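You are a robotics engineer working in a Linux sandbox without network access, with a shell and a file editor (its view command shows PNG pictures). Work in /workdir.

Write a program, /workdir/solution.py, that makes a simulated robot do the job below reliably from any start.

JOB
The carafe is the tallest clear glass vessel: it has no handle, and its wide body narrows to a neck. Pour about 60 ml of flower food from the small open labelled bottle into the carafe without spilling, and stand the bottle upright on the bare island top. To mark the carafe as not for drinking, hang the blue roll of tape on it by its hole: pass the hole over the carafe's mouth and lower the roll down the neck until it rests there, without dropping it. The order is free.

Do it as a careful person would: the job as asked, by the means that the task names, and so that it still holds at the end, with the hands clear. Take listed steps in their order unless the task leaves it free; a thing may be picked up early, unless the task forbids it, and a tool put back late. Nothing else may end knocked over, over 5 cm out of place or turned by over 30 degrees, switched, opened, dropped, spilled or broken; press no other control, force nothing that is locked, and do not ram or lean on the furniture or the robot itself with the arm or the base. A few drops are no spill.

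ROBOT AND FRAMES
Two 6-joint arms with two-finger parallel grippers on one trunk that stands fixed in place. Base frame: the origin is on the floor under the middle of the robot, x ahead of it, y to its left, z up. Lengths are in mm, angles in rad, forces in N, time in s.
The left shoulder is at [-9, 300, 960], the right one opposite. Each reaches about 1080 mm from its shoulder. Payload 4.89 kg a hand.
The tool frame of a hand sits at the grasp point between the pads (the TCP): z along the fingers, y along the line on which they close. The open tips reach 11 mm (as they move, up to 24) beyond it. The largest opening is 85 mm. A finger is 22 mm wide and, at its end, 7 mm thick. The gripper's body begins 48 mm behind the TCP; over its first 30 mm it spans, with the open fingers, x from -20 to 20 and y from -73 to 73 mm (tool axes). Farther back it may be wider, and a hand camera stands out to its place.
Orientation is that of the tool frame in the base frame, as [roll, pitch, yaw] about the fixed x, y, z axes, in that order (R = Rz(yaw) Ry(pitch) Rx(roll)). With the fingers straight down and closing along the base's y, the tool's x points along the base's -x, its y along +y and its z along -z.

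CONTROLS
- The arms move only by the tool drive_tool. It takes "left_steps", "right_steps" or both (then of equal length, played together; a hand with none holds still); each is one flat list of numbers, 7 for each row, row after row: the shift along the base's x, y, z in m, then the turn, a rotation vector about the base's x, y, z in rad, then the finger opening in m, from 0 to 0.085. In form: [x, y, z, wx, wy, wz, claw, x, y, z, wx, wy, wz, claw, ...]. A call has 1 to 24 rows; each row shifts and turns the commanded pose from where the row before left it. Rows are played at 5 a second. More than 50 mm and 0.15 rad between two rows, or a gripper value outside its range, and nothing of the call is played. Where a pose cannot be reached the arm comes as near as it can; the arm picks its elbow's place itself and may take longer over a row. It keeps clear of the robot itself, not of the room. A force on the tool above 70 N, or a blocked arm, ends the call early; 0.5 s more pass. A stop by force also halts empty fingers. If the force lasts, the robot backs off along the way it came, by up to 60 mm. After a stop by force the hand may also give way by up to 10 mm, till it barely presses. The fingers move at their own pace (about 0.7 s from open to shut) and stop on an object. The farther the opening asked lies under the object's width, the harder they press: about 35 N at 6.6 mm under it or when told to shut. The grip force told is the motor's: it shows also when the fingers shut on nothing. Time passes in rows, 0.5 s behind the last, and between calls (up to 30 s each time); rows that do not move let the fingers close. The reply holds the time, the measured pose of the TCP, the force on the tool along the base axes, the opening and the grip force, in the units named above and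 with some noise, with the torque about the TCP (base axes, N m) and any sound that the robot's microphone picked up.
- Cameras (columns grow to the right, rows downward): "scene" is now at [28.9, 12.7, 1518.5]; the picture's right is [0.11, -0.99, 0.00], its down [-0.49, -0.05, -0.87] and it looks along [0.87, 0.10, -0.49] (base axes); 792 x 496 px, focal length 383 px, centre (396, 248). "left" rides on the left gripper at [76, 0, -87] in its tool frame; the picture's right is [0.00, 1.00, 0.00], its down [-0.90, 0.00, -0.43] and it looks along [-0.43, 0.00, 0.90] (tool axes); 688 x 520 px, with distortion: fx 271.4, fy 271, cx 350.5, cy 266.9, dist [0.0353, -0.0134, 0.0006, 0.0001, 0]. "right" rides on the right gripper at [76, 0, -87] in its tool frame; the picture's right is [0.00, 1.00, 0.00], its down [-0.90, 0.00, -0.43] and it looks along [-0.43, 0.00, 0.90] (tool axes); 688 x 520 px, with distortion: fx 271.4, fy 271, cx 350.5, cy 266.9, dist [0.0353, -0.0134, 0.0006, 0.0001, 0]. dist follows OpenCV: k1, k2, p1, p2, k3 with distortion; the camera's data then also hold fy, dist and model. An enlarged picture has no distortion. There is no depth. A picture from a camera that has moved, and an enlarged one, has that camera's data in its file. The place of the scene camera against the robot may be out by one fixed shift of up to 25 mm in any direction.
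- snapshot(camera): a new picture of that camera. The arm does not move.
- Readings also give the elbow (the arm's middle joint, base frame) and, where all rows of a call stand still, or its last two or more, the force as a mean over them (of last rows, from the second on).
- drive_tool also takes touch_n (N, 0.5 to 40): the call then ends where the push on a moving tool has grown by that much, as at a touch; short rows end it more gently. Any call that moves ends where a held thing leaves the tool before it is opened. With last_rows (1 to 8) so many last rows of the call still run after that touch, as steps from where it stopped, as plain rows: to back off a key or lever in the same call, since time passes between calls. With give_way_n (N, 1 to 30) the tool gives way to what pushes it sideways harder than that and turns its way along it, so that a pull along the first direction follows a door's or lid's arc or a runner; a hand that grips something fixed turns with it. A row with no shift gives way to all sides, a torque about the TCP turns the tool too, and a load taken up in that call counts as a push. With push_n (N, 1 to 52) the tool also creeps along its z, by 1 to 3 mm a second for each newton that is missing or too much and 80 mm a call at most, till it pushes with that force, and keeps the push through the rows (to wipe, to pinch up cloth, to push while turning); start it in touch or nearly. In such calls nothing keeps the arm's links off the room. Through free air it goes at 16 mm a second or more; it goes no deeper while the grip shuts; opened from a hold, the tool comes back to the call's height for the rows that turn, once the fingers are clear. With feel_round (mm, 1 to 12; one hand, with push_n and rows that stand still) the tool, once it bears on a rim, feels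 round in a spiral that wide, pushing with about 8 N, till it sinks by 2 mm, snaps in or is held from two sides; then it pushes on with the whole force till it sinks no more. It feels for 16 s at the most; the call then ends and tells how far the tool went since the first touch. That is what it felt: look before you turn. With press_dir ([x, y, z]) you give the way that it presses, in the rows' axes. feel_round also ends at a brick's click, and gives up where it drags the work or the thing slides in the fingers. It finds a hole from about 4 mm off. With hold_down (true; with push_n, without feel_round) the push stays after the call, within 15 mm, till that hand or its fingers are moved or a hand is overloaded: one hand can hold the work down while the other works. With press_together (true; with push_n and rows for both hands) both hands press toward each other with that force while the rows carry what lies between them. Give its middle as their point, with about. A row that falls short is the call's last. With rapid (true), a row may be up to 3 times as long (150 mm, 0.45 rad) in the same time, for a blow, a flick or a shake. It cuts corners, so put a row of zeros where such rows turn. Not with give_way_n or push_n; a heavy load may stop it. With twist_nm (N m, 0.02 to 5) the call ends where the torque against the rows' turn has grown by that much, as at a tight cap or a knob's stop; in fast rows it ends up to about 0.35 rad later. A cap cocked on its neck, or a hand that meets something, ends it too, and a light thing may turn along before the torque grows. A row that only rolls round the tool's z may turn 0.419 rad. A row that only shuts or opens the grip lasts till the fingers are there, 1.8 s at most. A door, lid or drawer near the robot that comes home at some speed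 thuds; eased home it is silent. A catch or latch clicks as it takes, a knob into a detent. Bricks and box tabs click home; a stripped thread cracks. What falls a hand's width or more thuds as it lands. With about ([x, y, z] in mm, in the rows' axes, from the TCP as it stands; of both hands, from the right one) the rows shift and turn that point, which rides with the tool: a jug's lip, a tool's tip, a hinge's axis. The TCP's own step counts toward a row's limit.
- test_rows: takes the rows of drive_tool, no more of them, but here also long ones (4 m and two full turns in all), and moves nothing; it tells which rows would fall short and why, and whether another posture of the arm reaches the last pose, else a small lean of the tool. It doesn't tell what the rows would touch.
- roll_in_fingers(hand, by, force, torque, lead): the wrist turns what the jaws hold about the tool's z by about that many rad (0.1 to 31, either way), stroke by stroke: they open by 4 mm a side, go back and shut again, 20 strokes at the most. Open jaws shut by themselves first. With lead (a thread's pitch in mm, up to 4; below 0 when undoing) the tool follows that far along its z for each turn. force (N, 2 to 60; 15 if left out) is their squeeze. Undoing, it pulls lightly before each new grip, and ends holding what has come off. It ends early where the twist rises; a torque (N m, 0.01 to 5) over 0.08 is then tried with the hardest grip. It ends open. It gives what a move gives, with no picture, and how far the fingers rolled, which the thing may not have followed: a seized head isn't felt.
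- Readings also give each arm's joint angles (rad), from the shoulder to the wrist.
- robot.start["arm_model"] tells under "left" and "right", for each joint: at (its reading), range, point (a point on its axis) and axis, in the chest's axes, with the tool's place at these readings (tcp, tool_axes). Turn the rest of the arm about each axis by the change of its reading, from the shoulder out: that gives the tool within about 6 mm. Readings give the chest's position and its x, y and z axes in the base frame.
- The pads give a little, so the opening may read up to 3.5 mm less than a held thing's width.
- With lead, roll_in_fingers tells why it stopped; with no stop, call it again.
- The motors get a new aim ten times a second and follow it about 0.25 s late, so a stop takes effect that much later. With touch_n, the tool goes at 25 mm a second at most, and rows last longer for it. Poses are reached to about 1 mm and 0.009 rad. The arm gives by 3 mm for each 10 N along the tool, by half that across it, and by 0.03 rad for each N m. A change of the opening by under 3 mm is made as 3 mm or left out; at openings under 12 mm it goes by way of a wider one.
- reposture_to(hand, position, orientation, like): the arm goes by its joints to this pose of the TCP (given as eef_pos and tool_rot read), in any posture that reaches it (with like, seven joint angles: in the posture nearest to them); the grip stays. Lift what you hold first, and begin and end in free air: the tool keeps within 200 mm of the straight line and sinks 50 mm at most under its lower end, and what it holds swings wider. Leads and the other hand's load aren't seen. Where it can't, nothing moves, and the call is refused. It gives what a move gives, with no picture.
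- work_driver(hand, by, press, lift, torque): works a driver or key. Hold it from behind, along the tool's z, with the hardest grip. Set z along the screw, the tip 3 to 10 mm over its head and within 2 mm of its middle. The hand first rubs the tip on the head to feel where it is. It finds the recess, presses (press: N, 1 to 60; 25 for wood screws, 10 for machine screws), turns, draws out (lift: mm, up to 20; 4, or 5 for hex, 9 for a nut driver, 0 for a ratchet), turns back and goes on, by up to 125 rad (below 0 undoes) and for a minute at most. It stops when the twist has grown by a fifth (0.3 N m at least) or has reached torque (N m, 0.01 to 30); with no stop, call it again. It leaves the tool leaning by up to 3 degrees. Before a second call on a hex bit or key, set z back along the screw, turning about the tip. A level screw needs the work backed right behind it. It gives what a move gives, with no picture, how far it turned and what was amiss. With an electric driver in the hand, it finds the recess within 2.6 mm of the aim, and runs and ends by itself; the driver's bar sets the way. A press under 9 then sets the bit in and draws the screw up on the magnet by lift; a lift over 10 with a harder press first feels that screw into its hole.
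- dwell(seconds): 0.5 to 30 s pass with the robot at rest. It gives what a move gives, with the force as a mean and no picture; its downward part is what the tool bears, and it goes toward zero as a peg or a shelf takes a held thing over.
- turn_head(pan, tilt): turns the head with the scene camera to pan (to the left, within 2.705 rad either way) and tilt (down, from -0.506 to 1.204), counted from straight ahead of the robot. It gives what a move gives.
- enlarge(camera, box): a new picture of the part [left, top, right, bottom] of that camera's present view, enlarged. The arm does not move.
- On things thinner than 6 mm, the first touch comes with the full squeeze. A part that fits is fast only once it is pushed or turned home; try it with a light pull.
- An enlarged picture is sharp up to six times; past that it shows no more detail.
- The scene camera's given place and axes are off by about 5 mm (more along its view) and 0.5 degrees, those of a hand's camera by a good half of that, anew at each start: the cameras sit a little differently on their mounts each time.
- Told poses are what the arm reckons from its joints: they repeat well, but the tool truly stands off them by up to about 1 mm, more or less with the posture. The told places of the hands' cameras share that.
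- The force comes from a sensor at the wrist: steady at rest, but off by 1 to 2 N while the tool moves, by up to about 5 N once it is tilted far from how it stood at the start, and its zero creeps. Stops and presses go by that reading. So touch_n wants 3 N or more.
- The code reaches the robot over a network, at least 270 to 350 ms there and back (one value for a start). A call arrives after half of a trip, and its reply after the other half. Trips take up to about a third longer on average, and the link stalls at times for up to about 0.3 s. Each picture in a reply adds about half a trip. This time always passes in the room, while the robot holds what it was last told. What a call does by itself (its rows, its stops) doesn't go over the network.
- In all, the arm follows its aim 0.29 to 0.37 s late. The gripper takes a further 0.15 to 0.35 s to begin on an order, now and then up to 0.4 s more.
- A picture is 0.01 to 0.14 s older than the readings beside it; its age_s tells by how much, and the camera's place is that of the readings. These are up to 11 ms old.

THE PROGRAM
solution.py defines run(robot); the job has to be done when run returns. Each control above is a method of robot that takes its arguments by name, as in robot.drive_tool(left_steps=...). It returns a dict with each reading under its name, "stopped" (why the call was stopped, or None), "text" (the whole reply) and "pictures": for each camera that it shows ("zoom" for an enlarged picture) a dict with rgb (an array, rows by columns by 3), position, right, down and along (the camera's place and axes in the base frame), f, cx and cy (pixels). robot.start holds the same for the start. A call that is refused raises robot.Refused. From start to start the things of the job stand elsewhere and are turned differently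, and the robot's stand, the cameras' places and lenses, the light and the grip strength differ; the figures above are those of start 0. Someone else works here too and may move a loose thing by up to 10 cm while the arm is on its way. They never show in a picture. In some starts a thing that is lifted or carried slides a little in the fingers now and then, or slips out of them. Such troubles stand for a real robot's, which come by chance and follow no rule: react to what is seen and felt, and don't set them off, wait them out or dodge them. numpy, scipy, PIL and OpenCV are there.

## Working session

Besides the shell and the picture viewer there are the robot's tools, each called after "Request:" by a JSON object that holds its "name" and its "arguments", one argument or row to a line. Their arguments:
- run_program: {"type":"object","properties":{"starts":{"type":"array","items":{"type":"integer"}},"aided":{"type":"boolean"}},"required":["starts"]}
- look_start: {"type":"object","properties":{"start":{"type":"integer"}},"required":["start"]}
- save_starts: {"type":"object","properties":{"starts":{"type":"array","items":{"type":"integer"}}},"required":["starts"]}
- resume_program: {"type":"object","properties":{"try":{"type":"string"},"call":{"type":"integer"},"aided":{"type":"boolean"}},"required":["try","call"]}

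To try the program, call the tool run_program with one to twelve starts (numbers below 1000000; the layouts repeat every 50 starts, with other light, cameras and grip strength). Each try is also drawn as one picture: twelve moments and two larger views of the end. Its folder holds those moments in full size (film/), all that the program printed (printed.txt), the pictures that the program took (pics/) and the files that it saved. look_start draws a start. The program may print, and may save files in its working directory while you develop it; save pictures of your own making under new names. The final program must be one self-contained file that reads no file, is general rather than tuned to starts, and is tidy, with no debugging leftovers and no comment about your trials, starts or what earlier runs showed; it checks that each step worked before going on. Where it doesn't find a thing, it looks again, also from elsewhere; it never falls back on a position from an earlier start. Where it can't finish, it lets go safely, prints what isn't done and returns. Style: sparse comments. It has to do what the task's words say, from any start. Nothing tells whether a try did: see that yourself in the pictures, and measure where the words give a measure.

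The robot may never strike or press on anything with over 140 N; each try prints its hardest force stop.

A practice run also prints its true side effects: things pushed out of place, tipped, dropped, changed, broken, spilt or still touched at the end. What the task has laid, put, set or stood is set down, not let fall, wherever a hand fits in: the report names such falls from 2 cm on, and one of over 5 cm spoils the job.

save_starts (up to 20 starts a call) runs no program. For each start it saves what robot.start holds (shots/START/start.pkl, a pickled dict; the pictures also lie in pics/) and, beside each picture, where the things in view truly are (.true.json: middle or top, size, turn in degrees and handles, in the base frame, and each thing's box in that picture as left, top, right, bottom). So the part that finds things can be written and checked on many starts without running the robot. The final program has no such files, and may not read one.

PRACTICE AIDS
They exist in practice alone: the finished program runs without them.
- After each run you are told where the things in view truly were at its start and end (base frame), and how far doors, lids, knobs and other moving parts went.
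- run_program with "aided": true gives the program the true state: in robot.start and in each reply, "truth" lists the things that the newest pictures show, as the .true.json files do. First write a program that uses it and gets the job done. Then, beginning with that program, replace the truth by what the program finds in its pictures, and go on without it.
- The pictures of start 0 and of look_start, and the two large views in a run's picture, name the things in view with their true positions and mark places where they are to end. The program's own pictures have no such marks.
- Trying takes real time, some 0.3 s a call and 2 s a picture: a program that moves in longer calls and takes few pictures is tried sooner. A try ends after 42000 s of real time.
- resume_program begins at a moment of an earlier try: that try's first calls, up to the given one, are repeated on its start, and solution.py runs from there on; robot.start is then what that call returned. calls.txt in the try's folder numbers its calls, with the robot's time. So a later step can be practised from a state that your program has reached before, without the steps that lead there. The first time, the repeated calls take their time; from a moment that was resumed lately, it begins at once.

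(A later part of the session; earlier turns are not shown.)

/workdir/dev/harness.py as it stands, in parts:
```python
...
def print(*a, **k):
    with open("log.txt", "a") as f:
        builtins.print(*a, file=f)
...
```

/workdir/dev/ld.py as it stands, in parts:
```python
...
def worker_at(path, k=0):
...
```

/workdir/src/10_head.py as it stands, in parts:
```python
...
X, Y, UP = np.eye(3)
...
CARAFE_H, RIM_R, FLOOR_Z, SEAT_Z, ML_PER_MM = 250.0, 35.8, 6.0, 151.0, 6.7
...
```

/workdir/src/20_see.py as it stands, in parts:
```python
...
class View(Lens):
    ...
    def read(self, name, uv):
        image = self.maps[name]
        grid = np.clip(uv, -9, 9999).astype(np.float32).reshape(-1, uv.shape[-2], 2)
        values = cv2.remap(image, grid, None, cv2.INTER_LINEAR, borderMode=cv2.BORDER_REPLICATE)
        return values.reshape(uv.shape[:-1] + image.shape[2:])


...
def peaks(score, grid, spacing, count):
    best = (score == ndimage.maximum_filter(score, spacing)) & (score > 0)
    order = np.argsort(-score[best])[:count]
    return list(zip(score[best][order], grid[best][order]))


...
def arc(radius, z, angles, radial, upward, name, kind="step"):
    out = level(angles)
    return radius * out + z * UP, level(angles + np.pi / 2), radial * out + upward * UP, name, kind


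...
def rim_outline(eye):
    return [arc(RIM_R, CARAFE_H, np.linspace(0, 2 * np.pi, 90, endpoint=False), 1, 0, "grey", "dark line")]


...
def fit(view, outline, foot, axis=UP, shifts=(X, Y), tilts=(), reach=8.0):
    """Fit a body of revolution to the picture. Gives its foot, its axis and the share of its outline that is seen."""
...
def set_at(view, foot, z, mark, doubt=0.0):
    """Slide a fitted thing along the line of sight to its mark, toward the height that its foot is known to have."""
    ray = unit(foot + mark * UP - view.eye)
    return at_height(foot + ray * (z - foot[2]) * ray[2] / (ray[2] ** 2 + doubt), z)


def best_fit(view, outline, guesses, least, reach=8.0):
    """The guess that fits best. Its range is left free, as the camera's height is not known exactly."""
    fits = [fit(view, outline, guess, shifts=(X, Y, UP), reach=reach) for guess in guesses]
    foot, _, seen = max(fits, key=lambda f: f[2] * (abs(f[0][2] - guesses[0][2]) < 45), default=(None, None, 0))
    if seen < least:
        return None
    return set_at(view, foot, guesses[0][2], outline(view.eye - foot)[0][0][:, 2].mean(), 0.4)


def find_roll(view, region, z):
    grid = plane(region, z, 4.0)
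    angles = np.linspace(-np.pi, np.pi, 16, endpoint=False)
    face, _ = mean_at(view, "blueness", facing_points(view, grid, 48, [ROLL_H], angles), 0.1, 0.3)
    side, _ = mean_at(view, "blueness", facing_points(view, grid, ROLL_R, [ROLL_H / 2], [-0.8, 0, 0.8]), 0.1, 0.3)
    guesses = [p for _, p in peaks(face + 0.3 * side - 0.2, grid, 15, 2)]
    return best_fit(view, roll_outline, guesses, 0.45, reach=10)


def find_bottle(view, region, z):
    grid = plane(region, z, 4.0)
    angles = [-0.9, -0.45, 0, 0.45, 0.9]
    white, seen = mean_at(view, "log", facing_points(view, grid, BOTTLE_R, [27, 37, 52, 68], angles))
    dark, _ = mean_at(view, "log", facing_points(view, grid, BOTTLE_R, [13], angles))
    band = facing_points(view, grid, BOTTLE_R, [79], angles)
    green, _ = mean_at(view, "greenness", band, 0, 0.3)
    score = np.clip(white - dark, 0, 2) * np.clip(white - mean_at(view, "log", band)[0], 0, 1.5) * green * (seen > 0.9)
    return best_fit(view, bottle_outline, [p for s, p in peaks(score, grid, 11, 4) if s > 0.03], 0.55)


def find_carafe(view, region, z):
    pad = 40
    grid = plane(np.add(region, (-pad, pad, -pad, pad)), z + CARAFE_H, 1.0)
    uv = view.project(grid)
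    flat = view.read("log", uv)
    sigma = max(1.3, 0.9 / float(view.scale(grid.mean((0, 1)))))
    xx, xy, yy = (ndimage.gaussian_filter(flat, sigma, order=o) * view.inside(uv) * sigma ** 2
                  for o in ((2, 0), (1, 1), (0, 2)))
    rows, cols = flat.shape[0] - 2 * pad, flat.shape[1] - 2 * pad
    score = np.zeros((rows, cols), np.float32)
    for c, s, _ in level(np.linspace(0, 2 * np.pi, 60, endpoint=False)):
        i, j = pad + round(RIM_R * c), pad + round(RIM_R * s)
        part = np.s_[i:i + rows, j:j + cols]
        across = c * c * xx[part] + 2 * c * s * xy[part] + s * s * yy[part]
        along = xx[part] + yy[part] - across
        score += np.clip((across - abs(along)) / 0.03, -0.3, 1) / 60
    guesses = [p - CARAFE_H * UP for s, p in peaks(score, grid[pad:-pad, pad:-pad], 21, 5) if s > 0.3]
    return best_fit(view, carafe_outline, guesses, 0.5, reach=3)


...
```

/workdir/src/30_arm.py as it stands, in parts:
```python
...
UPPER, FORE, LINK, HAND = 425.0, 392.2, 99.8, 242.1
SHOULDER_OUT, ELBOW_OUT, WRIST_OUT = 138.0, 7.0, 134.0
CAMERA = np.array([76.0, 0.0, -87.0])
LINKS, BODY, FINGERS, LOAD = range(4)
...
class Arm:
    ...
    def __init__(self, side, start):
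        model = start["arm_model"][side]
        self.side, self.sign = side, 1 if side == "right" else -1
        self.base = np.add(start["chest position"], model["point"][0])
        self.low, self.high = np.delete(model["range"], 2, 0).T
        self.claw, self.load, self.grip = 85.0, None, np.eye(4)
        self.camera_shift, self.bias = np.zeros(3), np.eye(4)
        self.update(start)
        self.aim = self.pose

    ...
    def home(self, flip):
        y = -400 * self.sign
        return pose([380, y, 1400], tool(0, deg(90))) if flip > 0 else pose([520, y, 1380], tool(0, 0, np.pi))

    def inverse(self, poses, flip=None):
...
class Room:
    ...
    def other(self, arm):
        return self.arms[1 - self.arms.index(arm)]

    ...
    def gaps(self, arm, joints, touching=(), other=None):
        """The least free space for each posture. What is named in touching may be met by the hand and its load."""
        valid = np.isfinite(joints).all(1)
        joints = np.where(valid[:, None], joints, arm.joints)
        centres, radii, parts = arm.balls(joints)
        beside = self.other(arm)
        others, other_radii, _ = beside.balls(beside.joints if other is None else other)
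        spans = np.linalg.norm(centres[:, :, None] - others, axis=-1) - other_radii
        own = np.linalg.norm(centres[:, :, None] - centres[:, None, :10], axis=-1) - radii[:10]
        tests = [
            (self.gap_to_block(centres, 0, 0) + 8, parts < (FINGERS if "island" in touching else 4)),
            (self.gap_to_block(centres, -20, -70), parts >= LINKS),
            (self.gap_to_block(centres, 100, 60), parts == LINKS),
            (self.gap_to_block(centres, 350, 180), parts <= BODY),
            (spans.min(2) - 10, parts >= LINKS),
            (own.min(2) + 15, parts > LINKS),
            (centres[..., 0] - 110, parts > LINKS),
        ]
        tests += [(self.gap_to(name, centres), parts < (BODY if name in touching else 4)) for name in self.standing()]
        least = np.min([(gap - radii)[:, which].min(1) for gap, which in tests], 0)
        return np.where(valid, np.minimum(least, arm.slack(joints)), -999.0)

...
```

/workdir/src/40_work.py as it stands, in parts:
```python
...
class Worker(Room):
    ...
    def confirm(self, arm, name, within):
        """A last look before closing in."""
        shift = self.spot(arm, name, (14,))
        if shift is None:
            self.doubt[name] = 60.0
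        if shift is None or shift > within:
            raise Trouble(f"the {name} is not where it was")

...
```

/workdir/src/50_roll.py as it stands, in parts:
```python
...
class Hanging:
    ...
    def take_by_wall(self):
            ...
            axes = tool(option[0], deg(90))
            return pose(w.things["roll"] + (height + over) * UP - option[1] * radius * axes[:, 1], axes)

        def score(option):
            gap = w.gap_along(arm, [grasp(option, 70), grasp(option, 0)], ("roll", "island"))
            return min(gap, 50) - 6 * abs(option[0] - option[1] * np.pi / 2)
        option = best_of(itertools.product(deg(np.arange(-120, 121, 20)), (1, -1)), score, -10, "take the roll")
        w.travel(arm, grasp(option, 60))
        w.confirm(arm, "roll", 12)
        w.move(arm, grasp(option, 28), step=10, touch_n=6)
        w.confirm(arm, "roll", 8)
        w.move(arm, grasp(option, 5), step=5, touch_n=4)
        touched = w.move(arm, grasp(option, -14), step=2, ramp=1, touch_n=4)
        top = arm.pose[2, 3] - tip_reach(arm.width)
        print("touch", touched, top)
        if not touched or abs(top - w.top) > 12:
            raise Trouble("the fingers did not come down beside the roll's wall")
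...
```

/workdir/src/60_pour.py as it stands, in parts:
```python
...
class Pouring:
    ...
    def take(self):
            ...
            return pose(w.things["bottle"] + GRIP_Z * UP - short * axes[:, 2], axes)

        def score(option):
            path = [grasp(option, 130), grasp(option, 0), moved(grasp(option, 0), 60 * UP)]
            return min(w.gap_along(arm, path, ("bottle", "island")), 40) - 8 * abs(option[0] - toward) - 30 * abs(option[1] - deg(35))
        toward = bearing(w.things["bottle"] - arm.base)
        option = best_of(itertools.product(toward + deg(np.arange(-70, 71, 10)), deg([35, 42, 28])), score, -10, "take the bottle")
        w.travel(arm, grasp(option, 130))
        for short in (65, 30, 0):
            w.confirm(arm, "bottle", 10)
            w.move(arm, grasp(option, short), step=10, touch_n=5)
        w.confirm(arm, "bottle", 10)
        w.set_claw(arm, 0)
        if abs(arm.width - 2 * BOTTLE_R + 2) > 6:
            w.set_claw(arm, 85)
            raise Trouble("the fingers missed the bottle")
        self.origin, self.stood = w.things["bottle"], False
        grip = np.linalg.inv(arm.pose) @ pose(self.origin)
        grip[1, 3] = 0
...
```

```bash
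cd /workdir && cat > /tmp/a.py <<'E'
import pickle,numpy as np,re
np.set_printoptions(precision=2,suppress=True,linewidth=200)
D=pickle.load(open('/workdir/runs/024_start12/tests.pkl','rb'))
ok=[];
for side,flip,g,j,c,r,p,ga,ge,t in D:
    tr=(np.hypot(c[:,0],c[:,1])-r); k=tr[1:].argmin()+1
    own=(np.linalg.norm(c[:,None]-c[None,:10],axis=-1)-r[:10]).min(1)-r
    row=(side[0],flip,g[:3,3].round(),j[0],'trunk',tr[0].round(),tr[k].round(),k,c[k].round(),'own',own[p>0].min().round(),'along',round(ga),round(ge))
    if 'every row' in t: ok.append((tr[0],tr[k],row))
    elif ga>5 or 'no clear' in t: print(*row,re.sub(r'.*?row 1: ','',t)[:100])
print(len(ok))
for o in sorted(ok,key=lambda o:o[1])[:12]: print(*o[2])
E
python3 /tmp/a.py | cut -c1-230
```

```text
l 1 [ 452.   46. 1201.] [ 0.91  0.57  0.98  0.23  2.66 -1.79] trunk 267.0 108.0 4 [  91.  155. 1318.] own 3.0 along -999 18 joint 6 at its end (1 is at the shoulder); short by 84.0 mm and 0.559 rad; no clear posture reaches 
l 1 [527. 101. 999.] [ 0.76  0.48  1.63  1.49  2.75 -2.48] trunk 250.0 142.0 4 [ 108.  184. 1336.] own 84.0 along -999 45 joint 6 at its end (1 is at the shoulder); short by 55.0 mm and 0.297 rad; no clear posture reaches 
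l 1 [ 463.   60. 1286.] [0.86 0.02 1.56 1.9  2.57 1.2 ] trunk 261.0 164.0 13 [ 207.   45. 1372.] own 94.0 along 85 85 the arm would meet the robot's body; short by 6.0 mm and 0.017 rad; no clear posture reaches the las
l 1 [399. 294. 942.] [-1.06 -0.53  2.8   1.23  0.39 -2.64] trunk 324.0 108.0 4 [  75.  164. 1326.] own 11.0 along 16 16 the arm would meet the robot's body; short by 223.0 mm and 0.75 rad; no clear posture reaches the la
l 1 [ 431. -116. 1066.] [1.11 0.72 1.69 3.7  2.82 0.26] trunk 292.0 52.0 4 [  60.  109. 1281.] own 22.0 along 17 17 the arm would meet the robot's body; short by 7.0 mm and 0.017 rad; no clear posture reaches the las
l 1 [ 623. -228.  932.] [0.96 1.13 0.74 1.8  2.78 1.65] trunk 273.0 80.0 3 [ 111.  104. 1095.] own 82.0 along 9 9 the arm would meet the robot's body; short by 149.0 mm and 0.244 rad; no clear posture reaches the l
l 1 [ 488.  384. 1083.] [0.3  0.4  2.32 4.15 2.8  1.7 ] trunk 217.0 209.0 2 [  97.  264. 1156.] own -9.0 along 6 6 the arm would meet the robot's body; short by 5.0 mm and 0.035 rad; no clear posture reaches the las
l 1 [ 387.  260. 1065.] [-1.12 -1.47  2.6   0.77  0.32 -0.37] trunk 332.0 -51.0 4 [  -1.  -21. 1003.] own 50.0 along 19 19 the arm would meet the robot's body; short by 128.0 mm and 0.559 rad; no clear posture reaches the l
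l 1 [ 578.  -76. 1136.] [ 0.88  1.06  0.23  0.28  2.7  -2.08] trunk 263.0 104.0 3 [ 130.  118. 1116.] own 18.0 along -999 8 joint 6 at its end (1 is at the shoulder); short by 98.0 mm and 0.471 rad; no clear posture reaches 
l 1 [ 417.  136. 1054.] [0.85 0.42 1.58 0.73 2.64 1.31] trunk 259.0 138.0 4 [  73.  198. 1347.] own 36.0 along 51 51 the arm would meet the robot's body; short by 11.0 mm and 0.035 rad; no clear posture reaches the la
l 1 [565. -75. 971.] [ 0.9   1.09  0.64  0.43  2.75 -1.82] trunk 266.0 98.0 3 [ 127.  112. 1106.] own 21.0 along -999 13 joint 6 at its end (1 is at the shoulder); short by 114.0 mm and 0.471 rad; no clear posture reaches
l 1 [ 398.  324. 1212.] [-0.91 -1.23  2.39  1.88  0.65  0.84] trunk 304.0 7.0 4 [ -77.   19. 1101.] own 109.0 along 13 13 the arm would meet the robot's body; short by 60.0 mm and 0.489 rad; no clear posture reaches the la
l 1 [ 538. -129. 1227.] [0.99 0.81 0.54 0.55 2.91 2.39] trunk 277.0 69.0 4 [ 112.   86. 1253.] own 39.0 along 8 8 the arm would meet the robot's body; short by 167.0 mm and 0.454 rad; another posture of the arm rea
l 1 [ 627.   49. 1163.] [ 0.65  0.45  1.77  3.53  2.43 -2.94] trunk 239.0 161.0 4 [ 122.  199. 1343.] own 58.0 along 27 27 the arm would meet the robot's body; short by 151.0 mm and 0.908 rad; another posture of the arm rea
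l 1 [ 485.  -22. 1114.] [ 0.95  0.46  1.36  1.29  2.74 -2.58] trunk 272.0 123.0 4 [  57.  187. 1341.] own 80.0 along -999 48 joint 6 at its end (1 is at the shoulder); short by 51.0 mm and 0.262 rad; no clear posture reaches 
l 1 [ 474.  -61. 1055.] [ 1.01  0.46  1.65  2.16  2.78 -1.62] trunk 279.0 119.0 4 [  45.  186. 1340.] own 86.0 along 39 39 the arm would meet the robot's body; short by 33.0 mm and 0.157 rad; no clear posture reaches the la
l 1 [ 632.  -88. 1335.] [ 0.78  0.44  1.13  2.52  2.39 -2.67] trunk 252.0 143.0 4 [  90.  196. 1345.] own 101.0 along 48 97 the arm would meet the robot's body; short by 111.0 mm and 0.611 rad; another posture of the arm rea
l 1 [ 686.  -66. 1034.] [0.78 0.9  1.25 3.01 2.8  0.68] trunk 252.0 131.0 3 [ 140.  147. 1159.] own 63.0 along 34 34 the arm would meet the robot's body; short by 119.0 mm and 0.262 rad; no clear posture reaches the l
r 1 [ 602.  131. 1071.] [0.92 0.84 1.28 2.98 2.86 0.69] trunk 268.0 92.0 4 [ 141.  -85. 1245.] own 58.0 along 20 20 the arm would meet the robot's body; short by 144.0 mm and 0.314 rad; no clear posture reaches the l
r 1 [ 536.   84. 1319.] [ 0.96  0.52  1.25  2.97  2.9  -1.21] trunk 273.0 108.0 4 [  68. -167. 1328.] own 19.0 along 9 9 the arm would meet the robot's body; short by 16.0 mm and 0.052 rad; no clear posture reaches the la
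r 1 [ 485. -104. 1032.] [0.8  0.65 2.09 4.25 2.68 0.05] trunk 254.0 126.0 4 [ 140. -140. 1299.] own -4.0 along 11 11 the arm would meet the robot's body; short by 21.0 mm and 0.07 rad; no clear posture reaches the las
r 1 [ 609.  226. 1227.] [ 0.95  0.82  0.95  3.02  2.6  -2.86] trunk 272.0 82.0 4 [ 127.  -87. 1250.] own 74.0 along 24 48 the arm would meet the robot's body; short by 183.0 mm and 0.82 rad; another posture of the arm reac
r 1 [569.  60. 952.] [0.87 0.68 1.53 2.35 2.64 1.42] trunk 262.0 108.0 4 [ 128. -127. 1291.] own 93.0 along 48 48 the arm would meet the robot's body; short by 46.0 mm and 0.087 rad; no clear posture reaches the la
r 1 [ 444.  -93. 1085.] [0.91 0.52 2.05 3.96 2.92 1.75] trunk 267.0 114.0 4 [  82. -167. 1328.] own -7.0 along 5 5 the arm would meet the robot's body; short by 29.0 mm and 0.157 rad; no clear posture reaches the la
r 1 [ 408. -354. 1264.] [-0.88 -0.99  2.14  1.69  0.76 -0.87] trunk 299.0 13.0 4 [ -62.  -58. 1192.] own 112.0 along 46 46 the arm would meet the robot's body; short by 22.0 mm and 0.14 rad; no clear posture reaches the las
r 1 [ 734.   22. 1305.] [0.69 0.82 0.85 3.18 2.74 1.63] trunk 243.0 152.0 3 [ 151. -165. 1178.] own 58.0 along 48 48 the arm would meet the robot's body; short by 20.0 mm and 0.087 rad; no clear posture reaches the la
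r 1 [612. -85. 980.] [ 0.62  0.68  1.95  3.8   2.44 -2.83] trunk 237.0 166.0 3 [ 142. -191. 1208.] own 43.0 along 56 56 the arm would meet the robot's body; short by 163.0 mm and 0.838 rad; another posture of the arm rea
r 1 [ 479. -217. 1114.] [0.67 0.34 2.19 3.73 2.91 1.93] trunk 241.0 168.0 4 [  84. -224. 1361.] own 11.0 along 7 7 the arm would meet the robot's body; short by 16.0 mm and 0.122 rad; no clear posture reaches the la
r 1 [706. 159. 960.] [ 0.81  1.01  0.88  2.16  2.56 -1.89] trunk 255.0 123.0 3 [ 147. -129. 1129.] own 98.0 along 56 56 the arm would meet the robot's body; short by 10.0 mm and 0.035 rad; no clear posture reaches the la
r 1 [ 539.   81. 1343.] [ 0.91  0.4   1.39  3.22  2.59 -3.01] trunk 267.0 138.0 4 [  53. -204. 1351.] own 65.0 along 9 10 the arm would meet the robot's body; short by 145.0 mm and 0.873 rad; another posture of the arm rea
r 1 [ 521.  -35. 1043.] [ 0.83  0.6   1.27  1.02  2.64 -2.23] trunk 257.0 120.0 4 [ 122. -149. 1310.] own 61.0 along -999 69 joint 6 at its end (1 is at the shoulder); short by 87.0 mm and 0.454 rad; no clear posture reaches 
r 1 [ 403.  -96. 1230.] [ 0.94  0.36  1.24  0.24  2.72 -1.77] trunk 271.0 150.0 4 [  36. -219. 1358.] own 6.0 along -999 21 joint 6 at its end (1 is at the shoulder); short by 64.0 mm and 0.506 rad; no clear posture reaches 
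r 1 [ 652.   -1. 1320.] [0.76 0.62 1.12 3.04 2.89 0.26] trunk 249.0 137.0 4 [ 145. -151. 1306.] own 55.0 along 13 13 the arm would meet the robot's body; short by 116.0 mm and 0.384 rad; another posture of the arm rea
r 1 [ 465.  146. 1029.] [ 1.05  0.56  1.65  2.75  2.58 -2.19] trunk 284.0 93.0 4 [  52. -157. 1321.] own 85.0 along 62 63 the arm would meet the robot's body; short by 82.0 mm and 0.367 rad; no clear posture reaches the la
r 1 [ 413.   17. 1048.] [1.04 0.38 1.64 1.58 2.69 0.48] trunk 283.0 145.0 4 [  20. -216. 1355.] own 67.0 along 60 60 the arm would meet the robot's body; short by 17.0 mm and 0.052 rad; no clear posture reaches the la
l -1 [ 444.  -50. 1010.] [ 1.05  0.6   1.46  0.06 -2.9   1.99] trunk 285.0 82.0 4 [  59.  142. 1310.] own 52.0 along 11 11 the arm would meet the robot's body; short by 130.0 mm and 0.349 rad; no clear posture reaches the l
l -1 [ 461. -172. 1063.] [ 1.12  1.14  0.94  3.27 -2.88  1.94] trunk 293.0 34.0 4 [ 106.   13. 1138.] own 4.0 along -999 14 the arm would meet the robot's body; short by 327.0 mm and 0.855 rad; no clear posture reaches the l
l -1 [ 428.    4. 1328.] [ 1.03  0.15  1.36  0.25 -2.88  2.84] trunk 281.0 133.0 13 [ 178.  -34. 1425.] own 62.0 along 15 15 the arm would meet the robot's body; short by 117.0 mm and 0.908 rad; another posture of the arm rea
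l -1 [ 462.  -53. 1176.] [ 1.01  0.32  1.52  0.41 -2.76  3.  ] trunk 280.0 163.0 4 [  13.  235. 1364.] own 77.0 along 12 12 the arm would meet the robot's body; short by 118.0 mm and 0.733 rad; another posture of the arm rea
l -1 [ 623. -132. 1020.] [ 0.9   1.1   0.48 -0.57 -2.81  2.12] trunk 265.0 99.0 3 [ 130.  112. 1104.] own 22.0 along 31 31 the arm would meet the robot's body; short by 148.0 mm and 0.367 rad; another posture of the arm rea
l -1 [ 619.  -73. 1220.] [ 0.85  0.59  1.09  0.64 -2.85  2.63] trunk 260.0 115.0 4 [ 112.  151. 1313.] own 78.0 along 23 23 the arm would meet the robot's body; short by 132.0 mm and 0.803 rad; another posture of the arm rea
l -1 [ 538.  161. 1254.] [ 0.68  0.55  1.51  3.33 -2.87  1.86] trunk 242.0 154.0 4 [ 145.  173. 1323.] own -0.0 along -999 15 the arm would meet the robot's body; short by 118.0 mm and 0.838 rad; no clear posture reaches the l
l -1 [ 595. -130. 1125.] [ 0.91  0.74  0.93 -0.01 -2.73 -1.47] trunk 267.0 94.0 4 [ 126.  109. 1274.] own 60.0 along 50 50 the arm would meet the robot's body; short by 123.0 mm and 0.332 rad; no clear posture reaches the l
l -1 [ 479.  -23. 1054.] [ 0.96  0.45  1.54  0.1  -2.73  1.87] trunk 273.0 124.0 4 [  54.  188. 1342.] own 66.0 along 51 51 the arm would meet the robot's body; short by 75.0 mm and 0.209 rad; another posture of the arm reac
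l -1 [ 469. -191. 1145.] [ 1.11  0.61  1.22  0.63 -2.83  1.21] trunk 293.0 76.0 4 [  44.  141. 1309.] own 49.0 along 15 15 the arm would meet the robot's body; short by 25.0 mm and 0.052 rad; no clear posture reaches the la
l -1 [ 588.   74. 1241.] [ 0.74  0.5   1.01 -0.39 -2.87  1.89] trunk 248.0 144.0 4 [ 117.  182. 1334.] own 28.0 along 18 18 the arm would meet the robot's body; short by 61.0 mm and 0.279 rad; no clear posture reaches the la
l -1 [ 425.  -44. 1314.] [ 1.05  0.7   1.12  3.08 -2.69 -1.29] trunk 284.0 65.0 4 [  77.  113. 1285.] own -4.0 along 11 11 the arm would meet the robot's body; short by 140.0 mm and 0.524 rad; no clear posture reaches the l
l -1 [ 480. -119. 1123.] [ 1.06  0.85  0.74 -0.81 -2.92  2.39] trunk 285.0 49.0 4 [  97.   73. 1239.] own -6.0 along 6 6 the arm would meet the robot's body; short by 163.0 mm and 0.454 rad; another posture of the arm rea
l -1 [ 680.  109. 1082.] [ 0.61  0.59  1.5   1.27 -2.91 -0.73] trunk 236.0 169.0 3 [ 126.  205. 1224.] own 80.0 along 7 7 the arm would meet the robot's body; short by 51.0 mm and 0.087 rad; no clear posture reaches the la
l -1 [ 462.  -82. 1163.] [ 1.05  0.85  1.24  3.24 -2.84  1.98] trunk 284.0 52.0 4 [ 100.   74. 1240.] own 5.0 along -999 20 the arm would meet the robot's body; short by 260.0 mm and 0.855 rad; no clear posture reaches the l
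l -1 [526. 328. 990.] [ 0.35  0.19  2.11  0.48 -2.6  -1.36] trunk 219.0 205.0 4 [  87.  263. 1378.] own 87.0 along 49 49 the arm would meet the robot's body; short by 15.0 mm and 0.07 rad; another posture of the arm reach
l -1 [ 548. -115. 1215.] [ 0.95  0.71  0.69 -0.6  -2.68  1.96] trunk 271.0 87.0 4 [ 110.  115. 1283.] own 30.0 along 45 45 the arm would meet the robot's body; short by 66.0 mm and 0.192 rad; another posture of the arm reac
l -1 [ 687.  -70. 1081.] [ 0.79  0.84  1.    0.73 -2.91 -2.03] trunk 253.0 129.0 3 [ 128.  155. 1174.] own 77.0 along 8 8 the arm would meet the robot's body; short by 223.0 mm and 0.646 rad; no clear posture reaches the l
l -1 [ 476.   16. 1276.] [ 0.92  0.35  1.08 -0.68 -2.69 -1.08] trunk 268.0 152.0 4 [  39.  220. 1359.] own 24.0 along 39 39 the arm would meet the robot's body; short by 21.0 mm and 0.087 rad; another posture of the arm reac
l -1 [ 466.   86. 1394.] [ 0.87  0.48  1.23  3.13 -2.8   1.71] trunk 262.0 127.0 4 [  80.  182. 1338.] own -3.0 along -999 12 the arm would meet the robot's body; short by 154.0 mm and 0.89 rad; no clear posture reaches the la
l -1 [ 618. -134. 1073.] [ 0.9   0.78  1.09  0.54 -2.78  1.34] trunk 266.0 98.0 4 [ 137.  101. 1263.] own 57.0 along 40 40 the arm would meet the robot's body; short by 26.0 mm and 0.07 rad; no clear posture reaches the las
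l -1 [ 711. -111. 1212.] [ 0.8   0.92  0.53  0.46 -2.88 -0.56] trunk 255.0 125.0 3 [ 137.  141. 1153.] own 68.0 along 14 14 the arm would meet the robot's body; short by 12.0 mm and 0.017 rad; no clear posture reaches the la
l -1 [ 445.   60. 1367.] [ 0.94  0.41  1.41  3.13 -2.9   1.82] trunk 271.0 136.0 4 [  47.  203. 1350.] own 11.0 along -999 10 the arm would meet the robot's body; short by 157.0 mm and 0.803 rad; no clear posture reaches the l
l -1 [ 415.  393. 1170.] [ 0.34 -0.25  2.05  0.07 -2.78  1.72] trunk 218.0 227.0 1 [ -11.  299. 1063.] own 56.0 along 38 38 the arm would meet the robot's body; short by 23.0 mm and 0.157 rad; no clear posture reaches the la
l -1 [ 510.   32. 1108.] [ 0.87  0.33  1.75  0.89 -2.82  2.77] trunk 262.0 159.0 4 [  41.  227. 1363.] own 85.0 along 29 29 the arm would meet the robot's body; short by 109.0 mm and 0.733 rad; another posture of the arm rea
l -1 [ 445.   23. 1326.] [ 0.97  0.13  1.38  0.17 -2.82  2.92] trunk 275.0 150.0 13 [ 197.  -21. 1426.] own 64.0 along 29 29 the arm would meet the robot's body; short by 94.0 mm and 0.75 rad; another posture of the arm reach
l -1 [633. -25. 989.] [ 0.79  0.93  0.91 -0.36 -2.83 -0.97] trunk 253.0 127.0 3 [ 140.  142. 1152.] own 34.0 along 26 26 the arm would meet the robot's body; short by 147.0 mm and 0.401 rad; another posture of the arm rea
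l -1 [ 415.   64. 1140.] [ 0.98  0.28  1.55 -0.4  -2.82 -0.93] trunk 275.0 128.0 15 [ 172.  -22. 1191.] own 32.0 along 16 16 the arm would meet the robot's body; short by 90.0 mm and 0.332 rad; another posture of the arm reac
l -1 [ 607. -114. 1148.] [ 0.88  0.68  1.    0.06 -2.68 -1.53] trunk 263.0 105.0 4 [ 123.  127. 1292.] own 66.0 along 62 62 the arm would meet the robot's body; short by 88.0 mm and 0.244 rad; another posture of the arm reac
l -1 [ 565.  116. 1252.] [ 0.7   0.67  1.34  3.17 -2.8  -1.19] trunk 244.0 151.0 3 [ 121.  187. 1210.] own -1.0 along 14 14 the arm would meet the robot's body; short by 65.0 mm and 0.367 rad; no clear posture reaches the la
l -1 [666. 114. 996.] [ 0.61  0.71  1.32  0.27 -2.88 -1.38] trunk 236.0 168.0 3 [ 151.  187. 1201.] own 63.0 along 14 14 the arm would meet the robot's body; short by 138.0 mm and 0.471 rad; no clear posture reaches the l
l -1 [473. 300. 957.] [-0.4  -0.25  2.72  0.86 -0.96 -1.59] trunk 242.0 180.0 4 [  16.  251. 1372.] own 1.0 along 16 16 the arm would meet the robot's body; short by 50.0 mm and 0.175 rad; no clear posture reaches the la
l -1 [446. -45. 903.] [ 1.03  0.74  1.48 -0.1  -2.76  2.28] trunk 282.0 65.0 4 [  89.  104. 1274.] own 54.0 along 44 44 the arm would meet the robot's body; short by 161.0 mm and 0.401 rad; another posture of the arm rea
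l -1 [ 512.  -22. 1075.] [ 0.89  0.39  1.62  0.33 -2.61 -1.48] trunk 265.0 143.0 4 [  53.  208. 1353.] own 81.0 along 65 77 the arm would meet the robot's body; short by 12.0 mm and 0.035 rad; another posture of the arm reac
l -1 [ 480. -182.  917.] [ 1.09  0.84  1.43  0.97 -2.76  2.89] trunk 289.0 42.0 4 [  85.   75. 1243.] own 89.0 along 24 24 the arm would meet the robot's body; short by 188.0 mm and 0.785 rad; another posture of the arm rea
528
l 1 [ 396.  349. 1102.] [-1.37 -0.98  2.41  0.48  0.52 -1.02] trunk 367.0 12.0 5 [  -2.   74. 1198.] own 51.0 along 38 38
r 1 [391. 200. 920.] [ 1.14  0.98  0.82  1.07  2.4  -0.69] trunk 297.0 19.0 4 [  80.  -42. 1197.] own 31.0 along 30 30
l 1 [ 410. -100.  994.] [1.1  0.87 0.97 0.64 2.6  1.24] trunk 290.0 38.0 4 [  85.   69. 1235.] own 32.0 along 47 47
r 1 [ 442. -389. 1073.] [-1.13 -0.77  2.51  1.22  0.38 -2.12] trunk 334.0 39.0 4 [  60.  -94. 1266.] own 102.0 along 42 42
r 1 [ 440.  160. 1013.] [1.1  0.82 1.66 3.86 2.62 1.74] trunk 291.0 39.0 4 [  78.  -79. 1249.] own 26.0 along 23 23
l -1 [ 511. -244. 1074.] [ 1.09  1.41  0.36  2.77 -2.84  0.54] trunk 290.0 40.0 3 [  81.   77. 1010.] own 17.0 along 24 24
r 1 [ 469. -433. 1059.] [-0.97 -0.71  2.65  2.42  0.62 -1.01] trunk 312.0 43.0 4 [  18. -114. 1282.] own 96.0 along 52 52
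l 1 [ 416.  423. 1317.] [-0.85 -0.73  1.82  1.51  0.99  0.7 ] trunk 296.0 45.0 4 [ -24.  115. 1276.] own 116.0 along 92 93
l 1 [ 416. -190.  904.] [1.07 0.9  1.81 3.96 2.25 0.2 ] trunk 287.0 46.0 4 [ 100.   62. 1225.] own 41.0 along 23 23
r 1 [ 387. -362. 1192.] [-1.05 -0.69  2.01  0.79  0.74 -0.68] trunk 322.0 53.0 4 [  45. -117. 1288.] own 106.0 along 92 109
r 1 [ 421.  151. 1047.] [1.13 0.68 1.73 3.6  2.65 0.35] trunk 294.0 58.0 4 [  50. -119. 1290.] own 40.0 along 7 7
l -1 [ 526. -215.  957.] [ 1.03  0.91  0.97 -0.12 -2.58  0.37] trunk 282.0 58.0 4 [ 115.   61. 1220.] own 52.0 along 55 55
```

```bash
cd /workdir && python3 - <<'E'
def sub(f,a,b,n=1):
    s=open(f).read(); assert s.count(a)>=1,(f,a); open(f,'w').write(s.replace(a,b) if n==0 else s.replace(a,b,n))
sub('src/30_arm.py','''        self.low, self.high = np.delete(model["range"], 2, 0).T
''','''        self.low, self.high = np.delete(model["range"], 2, 0).T
        self.low[4], self.high[4] = -WRIST_FOLD, WRIST_FOLD
''')
sub('src/30_arm.py','SHOULDER_OUT, ELBOW_OUT, WRIST_OUT = 138.0, 7.0, 134.0','SHOULDER_OUT, ELBOW_OUT, WRIST_OUT, WRIST_FOLD = 138.0, 7.0, 134.0, 2.42')
sub('src/30_arm.py','''            (own.min(2) + 15, parts > LINKS),
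''','''            (own.min(2) - 10, parts > LINKS),
            (np.hypot(centres[..., 0], centres[..., 1]) - 25, parts >= LINKS),
''')
sub('src/20_see.py','''    return [arc(RIM_R, CARAFE_H, np.linspace(0, 2 * np.pi, 90, endpoint=False), 1, 0, "grey", "dark line")]''',
'''    angles = np.linspace(0, 2 * np.pi, 90, endpoint=False)
    return [arc(RIM_R, CARAFE_H, angles, 1, 0, "grey", "dark line" if eye[2] > CARAFE_H else "line")]''')
sub('src/20_see.py','''def best_fit(view, outline, guesses, least, reach=8.0):
    """The guess that fits best. Its range is left free, as the camera's height is not known exactly."""
    fits = [fit(view, outline, guess, shifts=(X, Y, UP), reach=reach) for guess in guesses]
    foot, _, seen = max(fits, key=lambda f: f[2] * (abs(f[0][2] - guesses[0][2]) < 45), default=(None, None, 0))
    if seen < least:
        return None
    return set_at(view, foot, guesses[0][2], outline(view.eye - foot)[0][0][:, 2].mean(), 0.4)
''','''def best_fit(view, outline, guesses, region, z, least, reach=8.0):
    """The best fit from these guesses and the region's middle. Its range is left free, as the camera's place is not exact."""
    guesses = [*guesses, np.array([np.mean(region[:2]), np.mean(region[2:]), z])]
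    fits = [fit(view, outline, guess, shifts=(X, Y, UP), reach=reach) for guess in guesses]
    seen, foot = max(((seen * (abs(foot[2] - z) < 45), foot) for foot, _, seen in fits), key=lambda f: f[0])
    if seen < least:
        return None
    return set_at(view, foot, z, outline(view.eye - foot)[0][0][:, 2].mean(), 0.6)
''')
sub('src/20_see.py','guesses, 0.45, reach=10)','guesses, region, z, 0.45, reach=10)')
sub('src/20_see.py','    return best_fit(view, bottle_outline, [p for s, p in peaks(score, grid, 11, 4) if s > 0.03], 0.55)','    return best_fit(view, bottle_outline, [p for _, p in peaks(score, grid, 11, 4)], region, z, 0.55)')
sub('src/20_see.py','guesses, 0.5, reach=3)','guesses, region, z, 0.5, reach=3)')
sub('src/60_pour.py','''        for short in (65, 30, 0):
            w.confirm(arm, "bottle", 10)
''','''        for short, within in ((65, 25), (30, 10), (0, 10)):
            w.confirm(arm, "bottle", within)
''')
sub('src/50_roll.py','w.confirm(arm, "roll", 12)','w.confirm(arm, "roll", 25)')
E
cat > /tmp/a.py <<'E'
exec(open('/workdir/dev/ld.py').read())
import re
np.set_printoptions(precision=2)
D=pickle.load(open('/workdir/runs/024_start12/tests.pkl','rb'))
w=worker_at('/workdir/runs/022_start18/p030.pkl',12); w.lost=set(w.shapes); w.edge=np.array([550.,0,900])
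for a in w.arms: a.load=None; a.claw=85
n=m=0
for side,flip,g,j,c,r,p,ga,ge,t in D:
    a=getattr(w,side); o=w.other(a); o.joints=o.inverse(o.home(1),1)[0]
    gap=w.gaps(a,j)[0]
    if 'every row' in t: n+=gap>5; m+=1
    elif gap>5 and ga>5: print(side,flip,g[:3,3],j,round(gap),t[40:150])
print(n,m)
E
python3 /tmp/a.py; cat dev/t5.py
```

```text
left 1 [ 632.33  -88.31 1335.25] [[ 0.78  0.44  1.13  2.52  2.39 -2.67]] 8 : the arm would meet the robot's body; short by 111.0 mm and 0.611 rad; another posture of the arm reaches the
415 528
exec(open('/workdir/dev/ld.py').read())
ims=[]
def back(view,foot,R=27.):
    away=bearing(foot-view.eye); z=np.arange(110,30,-0.25); a=np.linspace(-0.9,0.9,130)
    P=foot+R*level(away+a)[None]+z[:,None,None]*UP
    im=(np.clip(view.read('rgb',view.project(P))*1.4,0,1)[...,::-1]*255).astype(np.uint8).copy()
    for h in range(40,110,10): cv2.line(im,(0,(110-h)*4),(8,(110-h)*4),(0,255,255),1); cv2.putText(im,str(h),(9,(110-h)*4+4),0,.35,(0,255,255),1)
    return im
for d in SURV:
    T=truth_of(d); v=View(LP(d+'/zbot.pkl')); f=find_bottle(v,near(T['bottle'],60),900.)
    if f is None: continue
    f=fit(v,bottle_outline,f,shifts=(X,Y,UP),reach=4)[0]
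    im=back(v,f); cv2.putText(im,d.split('start')[1],(90,20),0,.7,(0,255,255),2); ims.append(im)
v=View(LP('/workdir/runs/018_start0/p007.pkl')); f=fit(v,bottle_outline,[773,-362,900.],shifts=(X,Y,UP)); print(f); ims.append(back(v,f[0]))
mont(ims,13,'/workdir/v/m.png',1)
```

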